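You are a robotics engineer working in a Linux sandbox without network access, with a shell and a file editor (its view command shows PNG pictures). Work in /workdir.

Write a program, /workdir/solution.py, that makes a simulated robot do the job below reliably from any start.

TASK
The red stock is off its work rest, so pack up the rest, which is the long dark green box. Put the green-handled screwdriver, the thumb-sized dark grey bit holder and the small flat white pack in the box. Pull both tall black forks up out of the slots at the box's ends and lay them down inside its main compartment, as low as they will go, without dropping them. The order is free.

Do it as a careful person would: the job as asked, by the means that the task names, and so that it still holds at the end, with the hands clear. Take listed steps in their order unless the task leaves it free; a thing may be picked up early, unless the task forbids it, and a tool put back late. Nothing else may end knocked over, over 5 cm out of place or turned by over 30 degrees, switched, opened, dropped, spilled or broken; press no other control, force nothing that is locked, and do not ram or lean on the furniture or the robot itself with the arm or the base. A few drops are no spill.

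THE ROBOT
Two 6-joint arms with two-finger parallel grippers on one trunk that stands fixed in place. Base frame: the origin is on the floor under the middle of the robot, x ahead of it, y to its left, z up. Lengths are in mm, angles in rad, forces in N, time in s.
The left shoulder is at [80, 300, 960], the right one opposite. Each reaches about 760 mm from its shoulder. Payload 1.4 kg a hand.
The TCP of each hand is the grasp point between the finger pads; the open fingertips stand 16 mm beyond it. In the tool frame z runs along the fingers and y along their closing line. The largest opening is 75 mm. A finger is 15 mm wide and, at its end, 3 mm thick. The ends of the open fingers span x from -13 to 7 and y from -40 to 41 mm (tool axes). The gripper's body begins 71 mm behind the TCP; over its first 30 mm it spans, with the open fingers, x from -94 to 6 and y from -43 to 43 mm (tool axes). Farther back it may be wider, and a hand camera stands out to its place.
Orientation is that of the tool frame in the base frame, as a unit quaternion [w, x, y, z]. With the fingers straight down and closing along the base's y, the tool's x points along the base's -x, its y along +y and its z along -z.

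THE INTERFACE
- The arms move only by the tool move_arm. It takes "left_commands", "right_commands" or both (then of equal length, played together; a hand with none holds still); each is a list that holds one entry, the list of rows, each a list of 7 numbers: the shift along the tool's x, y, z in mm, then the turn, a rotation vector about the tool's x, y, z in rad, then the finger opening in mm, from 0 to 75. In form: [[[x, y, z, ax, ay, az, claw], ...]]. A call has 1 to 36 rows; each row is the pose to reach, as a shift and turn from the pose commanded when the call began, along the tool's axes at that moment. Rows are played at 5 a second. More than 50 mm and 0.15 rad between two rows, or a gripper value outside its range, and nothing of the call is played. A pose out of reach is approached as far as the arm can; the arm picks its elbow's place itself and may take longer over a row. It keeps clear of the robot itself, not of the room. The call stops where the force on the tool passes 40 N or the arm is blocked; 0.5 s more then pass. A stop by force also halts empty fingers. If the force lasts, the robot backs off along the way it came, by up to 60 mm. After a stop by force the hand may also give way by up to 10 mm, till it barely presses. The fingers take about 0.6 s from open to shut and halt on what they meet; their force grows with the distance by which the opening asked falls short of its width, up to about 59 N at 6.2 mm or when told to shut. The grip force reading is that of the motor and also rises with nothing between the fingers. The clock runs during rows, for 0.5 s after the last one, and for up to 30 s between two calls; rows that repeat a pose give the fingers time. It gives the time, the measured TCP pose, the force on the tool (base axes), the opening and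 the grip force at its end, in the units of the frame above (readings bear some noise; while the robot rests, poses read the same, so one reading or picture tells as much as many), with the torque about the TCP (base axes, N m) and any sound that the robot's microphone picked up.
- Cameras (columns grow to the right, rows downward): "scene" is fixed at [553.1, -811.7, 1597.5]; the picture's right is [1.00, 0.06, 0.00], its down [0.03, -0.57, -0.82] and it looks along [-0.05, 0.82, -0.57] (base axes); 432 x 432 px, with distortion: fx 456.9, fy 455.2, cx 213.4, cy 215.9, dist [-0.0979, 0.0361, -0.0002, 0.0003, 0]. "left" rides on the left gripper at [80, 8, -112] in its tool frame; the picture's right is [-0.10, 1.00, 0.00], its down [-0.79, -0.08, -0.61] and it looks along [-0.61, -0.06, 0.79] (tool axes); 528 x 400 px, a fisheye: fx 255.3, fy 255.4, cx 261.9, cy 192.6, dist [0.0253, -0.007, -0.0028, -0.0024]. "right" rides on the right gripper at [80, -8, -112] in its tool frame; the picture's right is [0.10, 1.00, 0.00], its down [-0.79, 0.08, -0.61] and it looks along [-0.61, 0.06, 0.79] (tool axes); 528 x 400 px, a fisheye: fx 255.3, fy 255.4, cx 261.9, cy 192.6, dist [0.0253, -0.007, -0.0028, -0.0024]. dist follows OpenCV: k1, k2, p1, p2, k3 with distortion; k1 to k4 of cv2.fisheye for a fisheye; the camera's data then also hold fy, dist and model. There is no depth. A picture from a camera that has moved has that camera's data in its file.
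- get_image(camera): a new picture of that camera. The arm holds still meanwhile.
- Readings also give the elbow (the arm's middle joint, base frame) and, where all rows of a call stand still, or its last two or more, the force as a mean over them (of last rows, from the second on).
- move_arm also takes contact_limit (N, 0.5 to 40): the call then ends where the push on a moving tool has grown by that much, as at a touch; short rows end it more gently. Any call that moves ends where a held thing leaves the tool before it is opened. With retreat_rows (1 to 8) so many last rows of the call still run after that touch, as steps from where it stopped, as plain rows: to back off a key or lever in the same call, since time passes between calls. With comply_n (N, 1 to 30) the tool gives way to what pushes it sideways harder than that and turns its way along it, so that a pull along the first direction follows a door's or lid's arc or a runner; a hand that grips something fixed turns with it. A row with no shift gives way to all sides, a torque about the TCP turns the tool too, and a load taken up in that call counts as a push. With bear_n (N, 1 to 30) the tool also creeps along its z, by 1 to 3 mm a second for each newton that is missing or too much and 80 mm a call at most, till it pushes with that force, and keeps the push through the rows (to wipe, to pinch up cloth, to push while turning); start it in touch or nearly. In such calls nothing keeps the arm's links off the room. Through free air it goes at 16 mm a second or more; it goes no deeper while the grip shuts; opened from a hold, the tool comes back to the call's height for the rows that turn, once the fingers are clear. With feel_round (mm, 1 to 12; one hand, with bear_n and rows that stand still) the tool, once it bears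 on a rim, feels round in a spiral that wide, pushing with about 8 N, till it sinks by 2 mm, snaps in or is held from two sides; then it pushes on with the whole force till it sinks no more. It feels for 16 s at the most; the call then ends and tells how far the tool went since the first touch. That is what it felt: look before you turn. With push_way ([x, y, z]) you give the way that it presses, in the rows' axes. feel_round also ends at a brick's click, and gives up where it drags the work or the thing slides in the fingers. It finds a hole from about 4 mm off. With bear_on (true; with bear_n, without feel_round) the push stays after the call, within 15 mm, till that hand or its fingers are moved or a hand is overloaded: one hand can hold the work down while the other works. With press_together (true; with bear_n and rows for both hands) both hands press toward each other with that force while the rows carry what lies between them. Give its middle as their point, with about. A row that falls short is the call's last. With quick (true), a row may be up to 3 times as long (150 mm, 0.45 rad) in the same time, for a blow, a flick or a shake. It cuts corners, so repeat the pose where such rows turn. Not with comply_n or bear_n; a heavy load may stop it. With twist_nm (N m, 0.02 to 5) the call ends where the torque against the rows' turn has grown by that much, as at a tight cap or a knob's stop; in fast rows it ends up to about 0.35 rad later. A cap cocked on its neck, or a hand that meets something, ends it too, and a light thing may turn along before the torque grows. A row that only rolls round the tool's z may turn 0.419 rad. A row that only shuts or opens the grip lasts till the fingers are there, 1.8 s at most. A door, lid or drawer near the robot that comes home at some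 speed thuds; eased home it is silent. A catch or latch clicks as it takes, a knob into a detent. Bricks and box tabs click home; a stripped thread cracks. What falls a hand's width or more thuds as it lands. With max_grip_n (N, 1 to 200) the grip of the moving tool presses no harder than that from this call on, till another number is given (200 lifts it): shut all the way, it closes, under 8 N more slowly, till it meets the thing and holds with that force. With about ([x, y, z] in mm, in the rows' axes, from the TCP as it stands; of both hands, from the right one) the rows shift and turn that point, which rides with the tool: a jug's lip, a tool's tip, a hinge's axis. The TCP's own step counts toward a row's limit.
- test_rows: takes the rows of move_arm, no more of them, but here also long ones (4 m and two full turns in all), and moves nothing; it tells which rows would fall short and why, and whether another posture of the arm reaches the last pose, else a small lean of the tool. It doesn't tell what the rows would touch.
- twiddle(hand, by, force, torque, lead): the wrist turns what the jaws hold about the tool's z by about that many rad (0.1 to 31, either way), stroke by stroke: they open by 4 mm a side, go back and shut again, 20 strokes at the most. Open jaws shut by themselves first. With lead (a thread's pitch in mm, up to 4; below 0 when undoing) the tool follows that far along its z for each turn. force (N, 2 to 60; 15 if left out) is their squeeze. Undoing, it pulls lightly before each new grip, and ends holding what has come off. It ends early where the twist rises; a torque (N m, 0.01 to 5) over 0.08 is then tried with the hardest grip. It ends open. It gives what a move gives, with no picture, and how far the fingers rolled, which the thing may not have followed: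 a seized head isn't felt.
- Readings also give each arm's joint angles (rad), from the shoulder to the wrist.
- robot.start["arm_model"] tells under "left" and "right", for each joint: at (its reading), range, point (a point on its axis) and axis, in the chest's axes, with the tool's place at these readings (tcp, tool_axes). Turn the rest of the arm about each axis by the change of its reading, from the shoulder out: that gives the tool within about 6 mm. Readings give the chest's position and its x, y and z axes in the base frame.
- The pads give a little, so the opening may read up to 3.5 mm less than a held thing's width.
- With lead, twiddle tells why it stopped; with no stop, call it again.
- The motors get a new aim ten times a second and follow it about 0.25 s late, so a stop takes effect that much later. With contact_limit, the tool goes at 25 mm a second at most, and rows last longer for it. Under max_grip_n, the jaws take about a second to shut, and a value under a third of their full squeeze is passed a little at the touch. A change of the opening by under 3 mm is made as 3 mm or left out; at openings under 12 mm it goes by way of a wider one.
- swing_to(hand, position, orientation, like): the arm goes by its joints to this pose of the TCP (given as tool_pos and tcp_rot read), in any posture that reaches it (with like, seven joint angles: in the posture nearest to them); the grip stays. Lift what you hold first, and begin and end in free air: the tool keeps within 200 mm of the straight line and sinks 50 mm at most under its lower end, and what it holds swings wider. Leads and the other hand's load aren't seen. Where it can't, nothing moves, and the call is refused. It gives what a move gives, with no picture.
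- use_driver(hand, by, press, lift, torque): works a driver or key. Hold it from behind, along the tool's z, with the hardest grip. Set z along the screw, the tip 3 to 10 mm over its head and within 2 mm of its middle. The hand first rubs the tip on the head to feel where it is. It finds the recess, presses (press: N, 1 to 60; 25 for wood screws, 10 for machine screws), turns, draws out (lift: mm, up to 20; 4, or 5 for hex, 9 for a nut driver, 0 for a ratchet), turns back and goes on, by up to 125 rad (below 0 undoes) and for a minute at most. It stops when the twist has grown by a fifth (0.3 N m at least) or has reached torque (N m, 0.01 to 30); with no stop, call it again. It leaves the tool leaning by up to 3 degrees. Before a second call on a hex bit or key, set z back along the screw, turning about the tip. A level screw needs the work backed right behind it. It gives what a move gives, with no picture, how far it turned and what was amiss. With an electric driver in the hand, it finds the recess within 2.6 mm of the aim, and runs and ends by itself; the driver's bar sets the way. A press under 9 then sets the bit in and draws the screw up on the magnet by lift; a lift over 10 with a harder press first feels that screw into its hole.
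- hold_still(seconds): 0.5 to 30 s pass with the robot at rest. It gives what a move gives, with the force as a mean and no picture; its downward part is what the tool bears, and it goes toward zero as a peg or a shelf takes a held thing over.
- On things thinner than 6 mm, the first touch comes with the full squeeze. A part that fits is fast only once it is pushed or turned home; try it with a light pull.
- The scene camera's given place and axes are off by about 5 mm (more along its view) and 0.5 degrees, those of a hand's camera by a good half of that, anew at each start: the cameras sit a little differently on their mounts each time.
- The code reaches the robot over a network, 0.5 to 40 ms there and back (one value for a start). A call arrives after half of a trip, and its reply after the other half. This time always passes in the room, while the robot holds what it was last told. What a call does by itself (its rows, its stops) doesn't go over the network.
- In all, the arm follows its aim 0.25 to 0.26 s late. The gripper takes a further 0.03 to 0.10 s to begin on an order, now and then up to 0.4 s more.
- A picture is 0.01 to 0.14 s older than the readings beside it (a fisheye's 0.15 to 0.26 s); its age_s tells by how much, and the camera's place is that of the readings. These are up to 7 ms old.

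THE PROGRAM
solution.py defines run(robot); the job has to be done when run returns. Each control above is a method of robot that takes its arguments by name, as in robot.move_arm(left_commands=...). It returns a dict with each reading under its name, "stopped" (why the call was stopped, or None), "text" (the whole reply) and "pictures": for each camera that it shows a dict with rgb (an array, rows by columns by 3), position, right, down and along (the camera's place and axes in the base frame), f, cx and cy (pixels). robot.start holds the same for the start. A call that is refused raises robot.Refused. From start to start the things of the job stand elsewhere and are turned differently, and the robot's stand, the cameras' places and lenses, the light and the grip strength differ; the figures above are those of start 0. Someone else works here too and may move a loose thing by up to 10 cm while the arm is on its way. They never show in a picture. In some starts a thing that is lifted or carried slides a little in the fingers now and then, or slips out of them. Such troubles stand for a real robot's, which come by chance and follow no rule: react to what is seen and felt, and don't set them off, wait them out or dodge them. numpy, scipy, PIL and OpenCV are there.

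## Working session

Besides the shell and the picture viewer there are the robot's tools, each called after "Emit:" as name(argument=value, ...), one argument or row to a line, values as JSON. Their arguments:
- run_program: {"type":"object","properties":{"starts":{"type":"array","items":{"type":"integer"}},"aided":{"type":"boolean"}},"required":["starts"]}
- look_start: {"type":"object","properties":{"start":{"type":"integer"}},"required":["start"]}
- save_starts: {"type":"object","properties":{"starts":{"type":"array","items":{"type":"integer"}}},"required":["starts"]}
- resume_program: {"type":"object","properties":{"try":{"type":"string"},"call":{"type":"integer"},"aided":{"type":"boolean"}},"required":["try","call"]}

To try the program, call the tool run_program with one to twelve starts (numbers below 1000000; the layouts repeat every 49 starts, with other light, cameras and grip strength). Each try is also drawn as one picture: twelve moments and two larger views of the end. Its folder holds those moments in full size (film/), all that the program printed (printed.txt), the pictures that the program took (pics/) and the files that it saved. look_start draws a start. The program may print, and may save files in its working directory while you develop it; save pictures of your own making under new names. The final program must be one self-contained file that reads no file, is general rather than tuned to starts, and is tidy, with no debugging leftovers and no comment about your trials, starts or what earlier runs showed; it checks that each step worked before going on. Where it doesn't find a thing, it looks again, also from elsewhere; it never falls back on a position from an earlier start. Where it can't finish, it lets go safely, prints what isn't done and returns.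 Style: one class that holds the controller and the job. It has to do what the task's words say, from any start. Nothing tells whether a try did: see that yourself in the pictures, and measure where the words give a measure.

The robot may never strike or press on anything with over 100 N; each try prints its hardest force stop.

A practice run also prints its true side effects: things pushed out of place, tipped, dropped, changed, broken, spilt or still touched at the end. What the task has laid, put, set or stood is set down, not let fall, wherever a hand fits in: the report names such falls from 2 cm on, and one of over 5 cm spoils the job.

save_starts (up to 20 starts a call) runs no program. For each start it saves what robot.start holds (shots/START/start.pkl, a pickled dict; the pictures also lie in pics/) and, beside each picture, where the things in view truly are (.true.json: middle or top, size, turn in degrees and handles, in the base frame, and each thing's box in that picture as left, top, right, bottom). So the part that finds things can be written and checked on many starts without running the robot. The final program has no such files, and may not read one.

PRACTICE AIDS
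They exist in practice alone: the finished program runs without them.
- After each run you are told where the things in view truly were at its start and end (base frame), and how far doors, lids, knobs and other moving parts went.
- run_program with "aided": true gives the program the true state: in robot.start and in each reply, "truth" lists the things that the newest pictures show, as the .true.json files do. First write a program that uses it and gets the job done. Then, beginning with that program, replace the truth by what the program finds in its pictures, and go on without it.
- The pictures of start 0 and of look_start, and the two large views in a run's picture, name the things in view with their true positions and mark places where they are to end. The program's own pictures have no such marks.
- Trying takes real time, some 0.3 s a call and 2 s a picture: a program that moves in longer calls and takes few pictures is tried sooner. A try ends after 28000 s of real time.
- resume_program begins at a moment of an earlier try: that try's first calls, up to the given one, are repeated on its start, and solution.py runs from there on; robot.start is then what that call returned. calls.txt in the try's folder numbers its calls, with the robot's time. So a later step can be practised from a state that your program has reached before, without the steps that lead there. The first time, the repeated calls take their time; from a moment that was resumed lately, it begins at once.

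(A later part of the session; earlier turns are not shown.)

```bash
cd /workdir; ls; wc -l src/*.py dev/*.py
```

```text
build.sh
dev
pics
runs
shots
solution.py
src
start0
view
   133 src/base.py
   213 src/ctrl.py
   157 src/edges.py
    76 src/forks.py
   107 src/model.py
   156 src/see.py
    46 dev/al.py
    88 dev/ba.py
    44 dev/basic.py
    66 dev/cal.py
    42 dev/common.py
    58 dev/debug.py
    13 dev/dq.py
    33 dev/errfit.py
    32 dev/exp1.py
    53 dev/exp2.py
    27 dev/exp3.py
    48 dev/exp4.py
    38 dev/explore1.py
    17 dev/explore2.py
    16 dev/explore3.py
    28 dev/fit2d.py
    51 dev/geo.py
    36 dev/kin.py
    13 dev/lag.py
    23 dev/lag2.py
   842 dev/lib.py
    24 dev/mfit.py
    39 dev/mfit2.py
    21 dev/mock.py
    27 dev/ov.py
    21 dev/replay.py
    70 dev/study.py
    13 dev/t1.py
     6 dev/t10.py
    13 dev/t11.py
    14 dev/t12.py
    13 dev/t13.py
    20 dev/t14.py
    15 dev/t15.py
    21 dev/t16.py
    11 dev/t17.py
    22 dev/t18.py
    44 dev/t19.py
    10 dev/t2.py
    26 dev/t20.py
    27 dev/t21.py
     9 dev/t22.py
    24 dev/t23.py
    10 dev/t3.py
    11 dev/t4.py
    11 dev/t5.py
     8 dev/t6.py
    10 dev/t7.py
     7 dev/t8.py
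     5 dev/t9.py
    23 dev/tri.py
  3031 total
```

```bash
cd /workdir; cat build.sh; cat src/base.py src/model.py
```

```text
#!/bin/bash
# ./build.sh [dev/expN.py]: without an argument builds the final program
cd /workdir
P="src/base.py src/model.py src/edges.py src/ctrl.py src/see.py"
for f in src/forks.py src/items.py src/job.py; do [ -f $f ] && P="$P $f"; done
cat $P > dev/lib.py
if [ -n "$1" ]; then cat dev/lib.py dev/debug.py $1 > solution.py; else cat dev/lib.py src/run.py > solution.py; fi
import itertools

import cv2
import numpy as np
from scipy import ndimage
from scipy.spatial.transform import Rotation

SIDE = {'left': 1, 'right': -1}
OTHER = {'left': 'right', 'right': 'left'}
JOINTS = [0, 1, 3, 4, 5, 6]
RANGE = np.array([[-2.583, 3.019], [-1.536, 2.059], [0.035, 3.054],
                  [-1.536, 1.536], [0.035, 3.107], [-2.059, 2.059]])
UPPER, FORE, BEND = 264.0, np.hypot(245, 60), np.arctan2(60, 245)
DEG = np.pi / 180
BENCH = 900.0


def shift(x=0.0, y=0.0, z=0.0):
    """Translations as 4 x 4 matrices; like all helpers here it takes arrays too."""
    p = np.stack(np.broadcast_arrays(x, y, z), -1)
    T = np.tile(np.eye(4), p.shape[:-1] + (1, 1))
    T[..., :3, 3] = p
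    return T


def turn(axis, angle):
    i, j = {'x': (1, 2), 'y': (2, 0), 'z': (0, 1)}[axis]
    T = np.tile(np.eye(4), np.shape(angle) + (1, 1))
    T[..., i, i] = T[..., j, j] = np.cos(angle)
    T[..., j, i], T[..., i, j] = np.sin(angle), -np.sin(angle)
    return T


def from_twist(v):
    """A pose from a shift and a rotation vector."""
    v = np.asarray(v, float)
    T = shift(v[..., 0], v[..., 1], v[..., 2])
    T[..., :3, :3] = Rotation.from_rotvec(v[..., 3:].reshape(-1, 3)).as_matrix().reshape(T[..., :3, :3].shape)
    return T


def to_twist(T):
    spin = Rotation.from_matrix(T[..., :3, :3].reshape(-1, 3, 3)).as_rotvec()
    return np.concatenate([T[..., :3, 3], spin.reshape(T[..., :3, 3].shape)], -1)


def apply(T, points):
    return np.asarray(points) @ np.swapaxes(T[..., :3, :3], -1, -2) + T[..., None, :3, 3]


def unit(v):
    return v / np.maximum(np.linalg.norm(v, axis=-1, keepdims=True), 1e-9)


inv = np.linalg.inv
DOWN = turn('y', np.pi)


def links(side, q):
    """Frames of upper arm, forearm, wrist and tool for the six joint angles."""
    q = np.moveaxis(np.asarray(q, float), -1, 0)
    upper = shift(60, 300 * side, 960) @ turn('z', -side * q[0]) @ shift(20) @ turn('y', q[1])
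    fore = upper @ shift(z=UPPER) @ turn('y', q[2] - np.pi / 2)
    wrist = fore @ shift(245, 0, 60) @ turn('y', q[3] - np.pi / 2)
    tool = wrist @ shift(z=-74) @ turn('x', side * (q[4] - np.pi / 2)) @ turn('z', side * q[5])
    return upper, fore, wrist, tool @ DOWN @ shift(44, 0, 166.3)


def fk(side, q):
    return links(side, q)[-1]


def ik(side, T):
    """Joint angles for tool poses; where the arm is too short, the elbow comes out overstretched."""
    W = shift(-60, -300 * side, -960) @ T @ shift(-44, 0, -166.3) @ DOWN
    yaw = np.arctan2(W[..., 1, 3], W[..., 0, 3])
    W = turn('z', -yaw) @ W
    swing = np.arcsin(np.clip(-W[..., 1, 2], -1, 1))
    pitch = np.arctan2(W[..., 0, 2], W[..., 2, 2])
    roll = np.arctan2(W[..., 1, 0], W[..., 1, 1])
    r, z = W[..., 0, 3] - 20 + 74 * np.sin(pitch), W[..., 2, 3] + 74 * np.cos(pitch)
    c = (r * r + z * z - UPPER ** 2 - FORE ** 2) / (2 * UPPER * FORE)
    elbow = np.arccos(np.clip(c, -1, 1)) - np.sqrt(np.maximum(c - 1, 0))
    lean = np.arctan2(r, z) - np.arctan2(FORE * np.sin(elbow), UPPER + FORE * np.cos(elbow))
    nod = (pitch - lean - elbow - BEND + 2 * np.pi) % (2 * np.pi) - np.pi
    return np.stack([-side * yaw, lean, elbow + BEND, nod, np.pi / 2 + side * swing, side * roll], -1)


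def project(picture, points):
    """Pixels of points given in the camera's frame."""
    k = picture['dist']
    x, y, z = np.moveaxis(points, -1, 0)
    if picture['model'] == 'fisheye':
        r = np.maximum(np.hypot(x, y), 1e-9)
        a = np.arctan2(r, z)
        gain = a * np.polyval([k[3], k[2], k[1], k[0], 1], a * a) / r
    else:
        z = np.maximum(z, 1e-3)
        gain = np.polyval([k[1], k[0], 1], np.minimum((x * x + y * y) / z ** 2, 2)) / z
    return np.stack([picture['f'] * gain * x + picture['cx'], picture['fy'] * gain * y + picture['cy']], -1)


def unproject(picture, pixels):
    """Unit rays of pixels in the camera's frame."""
    k = picture['dist']
    xy = (np.asarray(pixels, float) - [picture['cx'], picture['cy']]) / [picture['f'], picture['fy']]
    d = a = np.maximum(np.linalg.norm(xy, axis=-1, keepdims=True), 1e-9)
    fisheye = picture['model'] == 'fisheye'
    for _ in range(8):
        a = d / np.polyval([k[3], k[2], k[1], k[0], 1] if fisheye else [k[1], k[0], 1], a * a)
    a = a if fisheye else np.arctan(a)
    return np.concatenate([xy / d * np.sin(a), np.cos(a)], -1)


def between(A, B, count):
    """Poses on the straight way from A to B, both included."""
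    t = np.linspace(0, 1, count).reshape((-1,) + (1,) * (np.broadcast(A, B).ndim - 1))
    return A @ from_twist(t * to_twist(inv(A) @ B))


def search(score, low, high, size=240, rounds=14):
    """The parameters within bounds that score best, by differential evolution, and their score."""
    rng = np.random.default_rng(0)
    low, high = np.array(low, float), np.array(high, float)
    tried = rng.uniform(low, high, (4 * size, len(low)))
    scores = score(tried)
    for _ in range(rounds):
        keep = np.argsort(-scores)[:size // 8]
        tried, scores = tried[keep], scores[keep]
        a, b, c = (tried[rng.integers(n, size=size)] for n in (len(keep) // 2, len(keep), len(keep)))
        new = np.clip(a + 0.8 * (b - c) + rng.normal(size=a.shape) * (high - low) / 100, low, high)
        tried, scores = np.r_[tried, new], np.r_[scores, score(new)]
    return tried[scores.argmax()], scores.max()


def along(corners, step=10.0, closed=True):
    """Points at even steps along a polygon or polyline."""
    c = np.asarray(corners, float)
    ends = zip(c, np.roll(c, -1, 0) if closed else c[1:])
    return np.concatenate([np.linspace(a, b, int(np.linalg.norm(b - a) / step) + 1, endpoint=False)
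                           for a, b in ends] + [c[-1:]] * (not closed))


def rounded(x, y, half_x, half_y, radius):
    """Signed distance from a rectangle with round corners."""
    a, b = abs(x) - half_x + radius, abs(y) - half_y + radius
    return np.hypot(np.maximum(a, 0), np.maximum(b, 0)) + np.minimum(np.maximum(a, b), 0) - radius


def block_distance(T, half, points):
    d = abs((points - T[:3, 3]) @ T[:3, :3]) - half
    return np.linalg.norm(np.maximum(d, 0), axis=-1) + np.minimum(d.max(-1), 0)


# The hand in the tool frame. A finger's y is counted from its pad.
FINGER = np.concatenate([
    along([(7, 0, 16), (-13, 0, 16), (-55, 0, -45), (-80, 0, -64), (7, 0, -66)], 14),
    along([(7, 3, 16), (-13, 3, 16), (-55, 12, -45), (-80, 12, -66), (-40, 20, -66), (7, 26, -66)], 10),
    along([(-13, 3, 16), (-30, 22, -66)], 12, False)])
PALM = np.concatenate([along([(7, 43, z), (-94, 43, z), (-94, -43, z), (7, -43, z)], 18) for z in (-71, -101)])
BALLS = [(3, x, 0, -112, 14) for x in range(0, 70, 16)] + [(3, 84, 0, -114, 24)]
BALLS += [(3, -44, 0, z, 33) for z in (-120, -145, -170)]
BALLS += [(2, 0, 0, 0, 46), (2, 0, 0, -45, 44), (2, 45, 0, -74, 40), (2, 75, 0, -74, 40)]
BALLS += [(1, x, 0, 60, 40) for x in range(20, 220, 40)] + [(0, 0, 0, z, 45) for z in range(60, 290, 50)]
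BALLS = np.array(BALLS, float)


def hand_parts(opening):
    finger = FINGER + [0, opening / 2, 0]
    return [PALM, finger, finger * [1, -1, 1]]


# The box about the middle of its base: x across, y along it.
FLOOR, LEDGE, RIM = 12.0, 98.0, 115.0


def box_height(x, y):
    inner = rounded(x, y, 98, 258, 22)
    height = np.interp(inner, [0, 18, 27, 27.1], [FLOOR, LEDGE, LEDGE, RIM])
    holder = (abs(x + 5) < 65) & ((y < -240) | (y > 233))
    ribs = (abs(abs(x + 5) - 61) < 4) & ((y < -226) | (y > 195))
    height = np.where(holder | ribs, np.maximum(height, 103), height)
    handles = (abs(x) < 62) & (abs(y) < 310)
    return np.where(rounded(x, y, 133, 292, 50) < 0, height, RIM * handles)


# Half outlines of the forks: across, and up from the foot.
FORK_THICK, FORK_MIDDLE, FORK_WEIGHT, PULL = 25.0, 100.0, 1.3, 80.0
FORKS = {
    'wide fork': [(54, 0), (56, 55), (55, 150), (46, 170), (52, 185), (55, 218), (36, 218), (23, 171), (0, 131)],
    'narrow fork': [(54, 0), (56, 55), (52, 112), (47, 116), (47, 140), (39, 146), (39, 158), (51, 169), (47, 195),
                    (52, 225), (50, 231), (25, 231), (17, 172), (0, 135)]}


def tilted(pose, way, angle):
    """A lying fork's pose with its near edge raised about its far edge."""
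    return pose @ shift(55, way * FORK_THICK / 2) @ turn('z', way * angle) @ shift(-55, -way * FORK_THICK / 2)


# The cans that are kept in the box: radius along their length.
CANS = {'degreaser': [(-62, 26), (62, 26)],
        'oil can': [(-69, 30.5), (46, 30.5), (58, 25), (65, 12), (71, 10), (72, 7), (87, 7)]}

CELL = 2.5
GRID = np.stack(np.meshgrid(np.arange(-200, 200, CELL), np.arange(-370, 370, CELL), indexing='ij'), -1)
BOX_HEIGHTS = box_height(*np.moveaxis(GRID, -1, 0))


def distance_field(heights):
    solid = CELL * np.arange(76) < heights[..., None]
    steps = ndimage.distance_transform_edt(~solid) - ndimage.distance_transform_edt(solid) + solid - 0.5
    return (CELL * steps).astype(np.float32)


def field_distance(field, points):
    cell = (points - [*GRID[0, 0], 0]) / CELL
    inside = np.clip(cell, 0, np.array(field.shape) - 1)
    d = ndimage.map_coordinates(field, np.moveaxis(inside, -1, 0), order=1)
    return np.hypot(np.maximum(d, 0), CELL * np.linalg.norm(cell - inside, axis=-1)) + np.minimum(d, 0)


def cells(points):
    """Where points of the box frame lie on the grid."""
    index = np.clip(np.round((points[..., :2] - GRID[0, 0]) / CELL), 0, np.array(GRID.shape[:2]) - 1)
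    return tuple(np.moveaxis(index.astype(int), -1, 0))


def height_map(things):
    """The heights in and round the box with things lying in it."""
    heights = BOX_HEIGHTS.copy()
    for name, pose in things.items():
        points = apply(pose, SHAPES[name]['dense'])
        np.maximum.at(heights, cells(points), points[:, 2])
    return heights


PARKED = np.array([-25, -25, 85, 80, 90, 0]) * DEG
SLOTS = {'wide fork': shift(-2, 253, 50), 'narrow fork': shift(-2, -260, 50)}
POSTURES = np.array([[8, 2, 91, 78, 90, 0], [7, -12, 97, 60, 84, 77], [44, 25, 48, 70, 115, 7],
                     [28, -12, 97, 60, 96, -77], [-29, -10, 94, 48, 38, -17]]) * DEG
```

```bash
cd /workdir; cat src/edges.py src/ctrl.py
```

```text
def loft(rings, step, dark=True):
    """Samples of the edges of a solid through counter-clockwise rings, given from its bottom to its top.

    Each holds a point, the edge's direction and the normals of its two faces (turned inward on a pale thing)."""
    around, up = np.roll(rings, -1, 1) - rings, np.diff(rings, axis=0)
    sides = unit(np.cross(around[:-1], up)) * (1 if dark else -1)
    top = 0 * sides[:1] + [0, 0, 1 if dark else -1]
    faces = np.concatenate([-top, sides, top])
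    edges = np.concatenate([np.stack([rings, around, faces[:-1], faces[1:]], 2),
                            np.stack([rings[:-1], up, sides, np.roll(sides, 1, 1)], 2)]).reshape(-1, 4, 3)
    counts = (np.linalg.norm(edges[:, 1], axis=1) / step + 0.7).astype(int)
    return np.array([(start + span * (k + 0.5) / count, unit(span), a, b)
                     for (start, span, a, b), count in zip(edges, counts) for k in range(count)])


def prism(outline, low, high, step=8.0, dark=True):
    return loft(np.array([[(x, y, z) for x, y in outline] for z in (low, high)], float), step, dark)


def lathe(profile, sides=12):
    """The rings of a round thing, from its radius at some heights."""
    a = np.linspace(0, 2 * np.pi, sides, endpoint=False)
    return np.array([np.c_[r * np.cos(a), r * np.sin(a), z + 0 * a] for z, r in profile])


def moved(T, edges):
    return edges @ T[:3, :3].T + np.outer([1, 0, 0, 0], T[:3, 3])


def oblong(half_x, half_y, radius, steps=5):
    a = np.linspace(0, np.pi / 2, steps)
    quarter = np.c_[half_x - radius + radius * np.cos(a), half_y - radius + radius * np.sin(a)]
    return np.r_[quarter, quarter[::-1] * [-1, 1], -quarter, quarter[::-1] * [1, -1]]


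def round_shape(profile, dark):
    return {'edges': loft(lathe(profile), 5, dark), 'outer': lathe(along(profile, 14, False), 8).reshape(-1, 3),
            'dense': lathe(along(profile, 1.5, False), 90).reshape(-1, 3)}


def flat_shape(outline, thickness, dark):
    """A plate that stands in the x-z plane."""
    grid = np.mgrid[-60:60:1.5, 0:240:1.5].reshape(2, -1).T
    inside = grid[[cv2.pointPolygonTest(np.float32(outline), point.tolist(), False) >= 0 for point in grid]]

    def faces(points):
        return np.concatenate([np.insert(points, 1, side * thickness / 2, 1) for side in (-1, 1)])

    return {'edges': moved(turn('x', np.pi / 2), prism(outline, -thickness / 2, thickness / 2, 8, dark)),
            'outer': faces(along(outline, 12)), 'dense': faces(inside), 'inner': faces(inside[(inside % 12 == 0).all(1)])}


def box_edges():
    """The rim, but for the handles, and the three sides of the label that the rim leaves in sight."""
    rim = prism(oblong(134.3, 293, 52.6), 105.8, 111, 12)
    label = prism([(-33, -136.6), (29, -136.6), (29, 95), (-33, 95)], 0, 0.1, 6, dark=False)
    label = label[(label[:, 0, 0] < 25) & (label[:, 0, 2] > 0.09)]
    return np.r_[rim[abs(rim[:, 0, 0]) > 65], moved(shift(-122.5, 0, 55) @ turn('y', -1.816), label)]


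BOX_EDGES = box_edges()
SHAPES = {name: flat_shape(half + [(-x, z) for x, z in half[-2::-1]], FORK_THICK, True) for name, half in FORKS.items()}
SHAPES.update({name: round_shape(profile, False) for name, profile in CANS.items()})


def sample(image, pixels):
    """Values at pixels of any shape, 0 outside the picture."""
    flat = np.resize(pixels.astype(np.float32), (pixels[..., 0].size // 1000 + 1, 1000, 2))
    values = cv2.remap(image, flat, None, cv2.INTER_LINEAR).reshape((-1,) + image.shape[2:])
    return values[:pixels[..., 0].size].reshape(pixels.shape[:-1] + image.shape[2:])


def hide(view, mask, points):
    """Clears the part of a mask that a convex thing covers."""
    if points[:, 2].min() > 0:
        cv2.fillConvexPoly(mask, cv2.convexHull(project(view, points).astype(np.int32)), 0)


def silhouette(view, T, edges):
    """Pixels of the edges, their outward directions and which of them outline the thing, at poses in the camera's frame."""
    point, way, a, b = (edges[:, k] @ np.swapaxes(T[..., :3, :3], -1, -2) for k in range(4))
    point = point + T[..., None, :3, 3]
    out = unit(np.cross(point, way))
    out *= np.sign((out * (a + b)).sum(-1, keepdims=True))
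    pixels = project(view, point)
    seen = ((a * point).sum(-1) * (b * point).sum(-1) < 0) & (point[..., 2] > 20) & (sample(view['mask'], pixels) > 0)
    return pixels, unit(project(view, point + out) - pixels), seen


def contrast(view, T, edges, spans):
    """How much brighter it is some pixels outside the edges than inside, summed, for each pose."""
    pixels, out, seen = silhouette(view, T, edges)
    steps = [sample(view['grey'], pixels + span * out) - sample(view['grey'], pixels - span * out) for span in spans]
    return (np.tanh(np.array(steps) / 60) * seen).sum((0, -1))


def find_edges(view, T, edges, reach):
    """The edges that show within `reach` pixels of where they are expected, their rays, and how many should show."""
    pixels, out, seen = silhouette(view, T, edges)
    pixels, out, edges = pixels[seen], out[seen], edges[seen]
    steps = np.arange(-reach, reach + 0.1, 0.5)
    rise = (sample(view['slope'], pixels[:, None] + steps[:, None] * out[:, None]) * out[:, None]).sum(-1)
    best = (rise * (1 - 0.5 * (steps / reach) ** 2)).argmax(1).clip(1, len(steps) - 2)
    a, b, c = np.take_along_axis(rise, best[:, None] + [-1, 0, 1], 1).T
    found = (b > 4) & (b >= a) & (b >= c)
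    offset = steps[best] + 0.25 * (a - c) / np.minimum(a - 2 * b + c, -1e-6)
    return edges[found], unproject(view, (pixels + offset[:, None] * out)[found]), len(edges)


def edge_miss(T, edges, rays):
    """Angles by which rays miss their edges, each at its own pose in the camera's frame."""
    point, way = ((T[..., :3, :3] @ edges[:, k, :, None])[..., 0] for k in range(2))
    return (unit(np.cross(point + T[..., :3, 3], way)) * rays).sum(-1)


def least_squares(residuals, x, spread, scales):
    """Robust Gauss-Newton steps; `spread` is how far each parameter is likely to be from zero."""
    for scale in scales:
        r = residuals(x)
        J = np.stack([(residuals(x + step / 1000) - r) * 1000 for step in np.diag(spread)], 1)
        weighted = J.T / (scale ** 2 + r ** 2)
        x = x - spread * np.linalg.solve(weighted @ J + np.eye(len(x)), weighted @ r + x / spread)
    return x


def features(view):
    """Descriptors and rays of the picture's distinct points."""
    grey, mask = (cv2.resize(view[name].astype(np.uint8), None, fx=2, fy=2, interpolation=cv2.INTER_CUBIC)
                  for name in ('grey', 'mask'))
    points, descriptors = cv2.SIFT_create(2000, contrastThreshold=0.015).detectAndCompute(grey, mask)
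    pixels = np.array([point.pt for point in points]) / 2 - 0.375
    return np.sqrt(descriptors / descriptors.sum(1, keepdims=True)), unproject(view, pixels)


def match(a, b):
    """Pairs of rays that see the same points in two pictures."""
    likeness = a[0] @ b[0].T
    i, j = np.arange(len(likeness)), likeness.argmax(1)
    best, mutual = likeness[i, j], likeness.argmax(0)[j] == i
    likeness[i, j] = 0
    clear = mutual & (1 - best < 0.64 * (1 - likeness.max(1)))
    rays = np.stack([a[1][clear], b[1][j[clear]]], 1)
    if len(rays) > 15:
        _, agree = cv2.findEssentialMat(*(rays[:, k, :2] / rays[:, k, 2:] for k in (0, 1)),
                                        np.eye(3), cv2.RANSAC, 0.99, 0.005, 200)
        if agree is not None and agree.sum() > 15:
            return np.random.default_rng(0).permutation(rays[agree[:, 0] > 0])[:50]
    return rays[:0]


def ray_miss(eyes, rays):
    """Angles by which pairs of rays miss each other."""
    rays = (eyes[..., :3, :3] @ rays[..., None])[..., 0]
    normals = np.cross((eyes[:, 0, :3, 3] - eyes[:, 1, :3, 3])[:, None], rays)
    return (normals[:, 0] * rays[:, 1]).sum(-1) / np.sqrt((normals ** 2).sum((1, 2)) + 1)


# Likely errors: of the joint readings and of a camera on its mount, and the joints' play from move to move.
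ERROR = np.r_[np.array([1.5, 1.5, 1.5, 3, 3, 4]) * DEG, 2.5, 2.5, 3.5, 0.005, 0.005, 0.005]
CAMERAS = {'left': ERROR, 'right': ERROR, 'scene': 2 * ERROR}
PLAY = np.array([0.15, 0.1, 0.1, 0.15, 0.15, 0.15]) * DEG
FRICTION = np.array([0.15, 0.45, 0.28, 0.25, 0.22, 0.27]) * DEG
STIFFNESS = np.array([80, 80, 80, 10, 10, 10]) * 1000.0


def sag(q):
    """How far the shoulder gives beyond its reading under the arm's weight."""
    reach = UPPER * np.sin(q[..., 1]) + FORE * np.sin(q[..., 1] + q[..., 2] - BEND)
    return (reach[..., None] - 300) * [0, 0.0015 * DEG, 0, 0, 0, 0]


class Trouble(Exception):
    """A step did not work."""


class Packer:
    """Calibrates the arms on what the hands see, then packs the rest."""

    def __init__(self, robot):
        self.robot, self.state = robot, robot.start
        self.error = {camera: np.zeros(12) for camera in CAMERAS}
        self.lag = {hand: np.zeros(6) for hand in SIDE}  # how far friction makes each joint trail its command
        self.lead = {hand: np.zeros(6) for hand in SIDE}  # how far each is commanded ahead to bear the load
        self.weight = {hand: 0.0 for hand in SIDE}
        self.opening = {hand: 75.0 for hand in SIDE}
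        self.load = {hand: np.zeros((0, 3)) for hand in SIDE}  # points of the held thing, in the tool frame
        self.box = np.eye(4)
        self.standing = dict(SLOTS)  # the forks still in their slots, in the box frame
        self.blocks = {}  # other obstacles by name: pose in the box frame and half sizes
        self.packed = {}  # the things that lie in the box, in its frame
        self.map_box()

    # Moving

    def call(self, name, **arguments):
        reply = getattr(self.robot, name)(**arguments)
        if 'time' in reply:
            self.state = reply
        return reply

    def reading(self, hand):
        return np.array(self.state[hand + '_joint angles'])[JOINTS]

    def joints(self, hand):
        q = self.reading(hand)
        return q + sag(q) + self.error[hand][:6]

    def pose(self, hand):
        return fk(SIDE[hand], self.joints(hand))

    def width(self, hand):
        return self.state[hand + '_grip_width']

    def droop(self, hand, q):
        """How far the joints give under the weight that the hand bears."""
        middle = self.load[hand].sum(0, keepdims=True) / max(len(self.load[hand]), 1)
        up, down = (apply(fk(SIDE[hand], q[:, None] + step * np.eye(6)), middle)[..., 0, 2] for step in (0.005, -0.005))
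        return self.weight[hand] * 100 * (up - down) / STIFFNESS

    def play(self, hand, path, opening=None, pace=30.0):
        """Follows true tool poses at `pace` mm a row, easing in and out. Tells whether it ran to the end."""
        side = SIDE[hand]
        path = np.concatenate([self.pose(hand)[None], path])
        steps = to_twist(inv(path[:-1]) @ path[1:])
        lengths = np.maximum(np.linalg.norm(steps[:, :3], axis=1), 300 * np.linalg.norm(steps[:, 3:], axis=1))
        marks = np.r_[0, np.cumsum(lengths + 1e-6)]
        count = int(np.ceil(1.4 * marks[-1] / pace))
        t = np.minimum(np.arange(count + 2) / count, 1)
        t -= 0.3 * np.sin(2 * np.pi * t) / (2 * np.pi)
        at = np.minimum(np.interp(t * marks[-1], marks, np.arange(len(marks))), len(steps) - 1e-9)
        q = ik(side, path[at.astype(int)] @ from_twist(steps[at.astype(int)] * (at % 1)[:, None]))
        if self.slack(hand, q).min() < min(self.slack(hand, q[0]), 0) - 8:
            raise Trouble(f'the {hand} arm does not reach that far')
        leads = self.droop(hand, q)
        leads += (1 - t[:, None]) * (self.lead[hand] - leads[0])
        q = q - sag(q) - self.error[hand][:6]
        lags = [self.lag[hand]]
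        for step in np.diff(q, axis=0):
            lags.append(np.clip(lags[-1] + step, -FRICTION, FRICTION))
        poses = fk(side, q + lags + leads)
        openings = self.opening[hand] + t * (0 if opening is None else opening - self.opening[hand])
        for part in np.array_split(np.arange(1, len(t)), (len(t) + 34) // 36):
            rows = np.c_[to_twist(inv(poses[part[0] - 1]) @ poses[part]), openings[part].clip(0, 75)]
            reply = self.call('move_arm', **{hand + '_commands': [rows.tolist()]})
            last = part[-1]
            self.lag[hand] = np.clip(q[last] + lags[last] - self.reading(hand), -FRICTION, FRICTION)
            self.lead[hand], self.opening[hand] = leads[last], openings[last]
            if reply['stopped'] or 'out of reach' in reply['text']:
                return False
        return True

    def miss(self, hand, target):
        """How far the tool is from a pose; a degree counts as a millimetre."""
        return np.linalg.norm(to_twist(inv(self.pose(hand)) @ target) / [1, 1, 1, DEG, DEG, DEG])

    def glide(self, hand, target, opening=None, step=25.0, pace=8.0, tries=0, within=2.5):
        """Goes straight to a pose in steps, each from where the soft joints have got to, and then tries to get closer."""
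        count = int(self.miss(hand, target) / step) + 2
        openings = np.linspace(self.opening[hand], self.opening[hand] if opening is None else opening, count)
        for T, opening in zip(between(self.pose(hand), target, count)[1:], openings[1:]):
            self.play(hand, T[None], opening, pace)
        for _ in range(tries):
            if self.miss(hand, target) > within:
                self.play(hand, target[None], pace=pace)
        return self.miss(hand, target)

    def grip(self, hand, opening, **limits):
        self.opening[hand] = opening
        self.call('move_arm', **{hand + '_commands': [[[0.0] * 6 + [float(opening)]] * 3]}, **limits)
        return self.width(hand)

    def go(self, hand, target, room=20.0, pace=40.0):
        """Goes round all obstacles to a pose in free air."""
        for _ in range(3):
            way = self.route(hand, self.joints(hand), ik(SIDE[hand], target), room)
            arrived = self.play(hand, fk(SIDE[hand], way), pace=pace)
            self.check_hold(hand)
            if arrived:
                return
        raise Trouble(f'the {hand} arm does not get through')

    def check_hold(self, hand):
        if len(self.load[hand]) and self.width(hand) < 4:
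            self.load[hand] = self.load[hand][:0]
            raise Trouble('it slipped out of the fingers')

    def park(self, hand):
        if abs(self.joints(hand) - PARKED).max() > 0.2:
            self.go(hand, fk(SIDE[hand], PARKED))

    # Keeping clear

    def map_box(self):
        self.ground = height_map(self.packed)
        self.field = distance_field(self.ground)

    def distance(self, points, skip=()):
        """How far points of the box frame are from all obstacles but those named."""
        d = field_distance(self.field, points)
        forks = {name: (T @ shift(z=116), np.array([56, 12.5, 116])) for name, T in self.standing.items()}
        for name, block in {**forks, **self.blocks}.items():
            if name not in skip:
                d = np.minimum(d, block_distance(*block, points))
        return np.minimum(d, points[..., 2])

    def balls(self, hand, q):
        """Middles of the balls that cover the arm, the wrist and the camera."""
        frames = np.stack(links(SIDE[hand], q), -3)[..., BALLS[:, 0].astype(int), :, :]
        return apply(frames, BALLS[:, None, 1:4])[..., 0, :]

    def slack(self, hand, q):
        """Degrees that the tightest joint has left; an almost straight elbow counts as its limit."""
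        q = q - self.error[hand][:6]
        left = np.minimum(q - RANGE[:, 0], RANGE[:, 1] - q)
        return np.minimum(left.min(-1), q[..., 2] - BEND - 14 * DEG) / DEG

    def room(self, hand, T, opening, load=None, skip=()):
        """Clearance of the arm, and of its load, at tool poses, and the slack of its joints."""
        q = ik(SIDE[hand], T)
        points = np.concatenate(hand_parts(opening) + ([] if load is None else [load]))
        to_box = inv(self.box)
        hand_room = self.distance(apply(to_box @ T, points), skip).min(-1)
        arm_room = (self.distance(apply(to_box, self.balls(hand, q)), skip) - BALLS[:, 4]).min(-1)
        return np.minimum(hand_room, arm_room), self.slack(hand, q)

    def route(self, hand, start, goal, room):
        """Joint angles along a short way that keeps clear of the things and of the robot itself."""
        others = self.balls(OTHER[hand], self.joints(OTHER[hand]))
        own, load = BALLS[:, 0] < 2, self.load[hand]
        opening = self.width(hand)

        def clearance(q):
            T, balls = fk(SIDE[hand], q), self.balls(hand, q)
            outer = np.concatenate([apply(T, np.r_[PALM[::6], [[0, 0, 16]], load[::3]]), balls[:, BALLS[:, 0] == 3]], 1)
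            to_own = np.linalg.norm(outer[:, :, None] - balls[:, None, own], axis=-1) - BALLS[own, 4]
            to_other = np.linalg.norm(outer[:, :, None] - others, axis=-1) - BALLS[:, 4] - 40
            return np.min([self.room(hand, T, opening, load)[0], to_own.min((1, 2)), to_other.min((1, 2)),
                           outer[..., 0].min(1) - 120], 0)

        def length(a, b):
            return np.linalg.norm((b - a) * [450, 450, 400, 250, 200, 120], axis=-1)

        ends = clearance(np.array([start, goal])) - 2

        def leg(a, b):
            q = np.linspace(a, b, int(length(a, b) / 12) + 2)
            need = np.minimum(room, np.minimum(ends[0] + 0.15 * length(q, start), ends[1] + 0.15 * length(q, goal)))
            free = all((clearance(q[k]) >= need[k]).all() for k in (slice(None, None, 5), slice(None)))
            return q[1:] if free else None

        direct = leg(start, goal)
        if direct is not None:
            return direct
        rng = np.random.default_rng(0)
        vias = start + rng.random((1500, 1)) * (goal - start)
        vias += rng.random((1500, 1)) * rng.normal([0, -0.5, 0, 0, 0, 0], [0.4, 0.4, 0.5, 0.5, 0.3, 0.5], (1500, 6))
        vias = vias[self.slack(hand, vias) > 4]
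        vias = vias[clearance(vias) > room]
        reached = [[], []]
        for via in vias[np.argsort(length(start, vias) + length(vias, goal))][:300]:
            out, back = leg(start, via), leg(via, goal)
            if out is not None and back is not None:
                return np.r_[out, back]
            reached = [known + [via] * (way is not None) for known, way in zip(reached, (out, back))]
        for a, b in itertools.product(reached[0][::3][:12], reached[1][::3][:12]):
            if leg(a, b) is not None:
                return np.r_[leg(start, a), leg(a, b), leg(b, goal)]
        raise Trouble(f'there is no free way for the {hand} arm')
```

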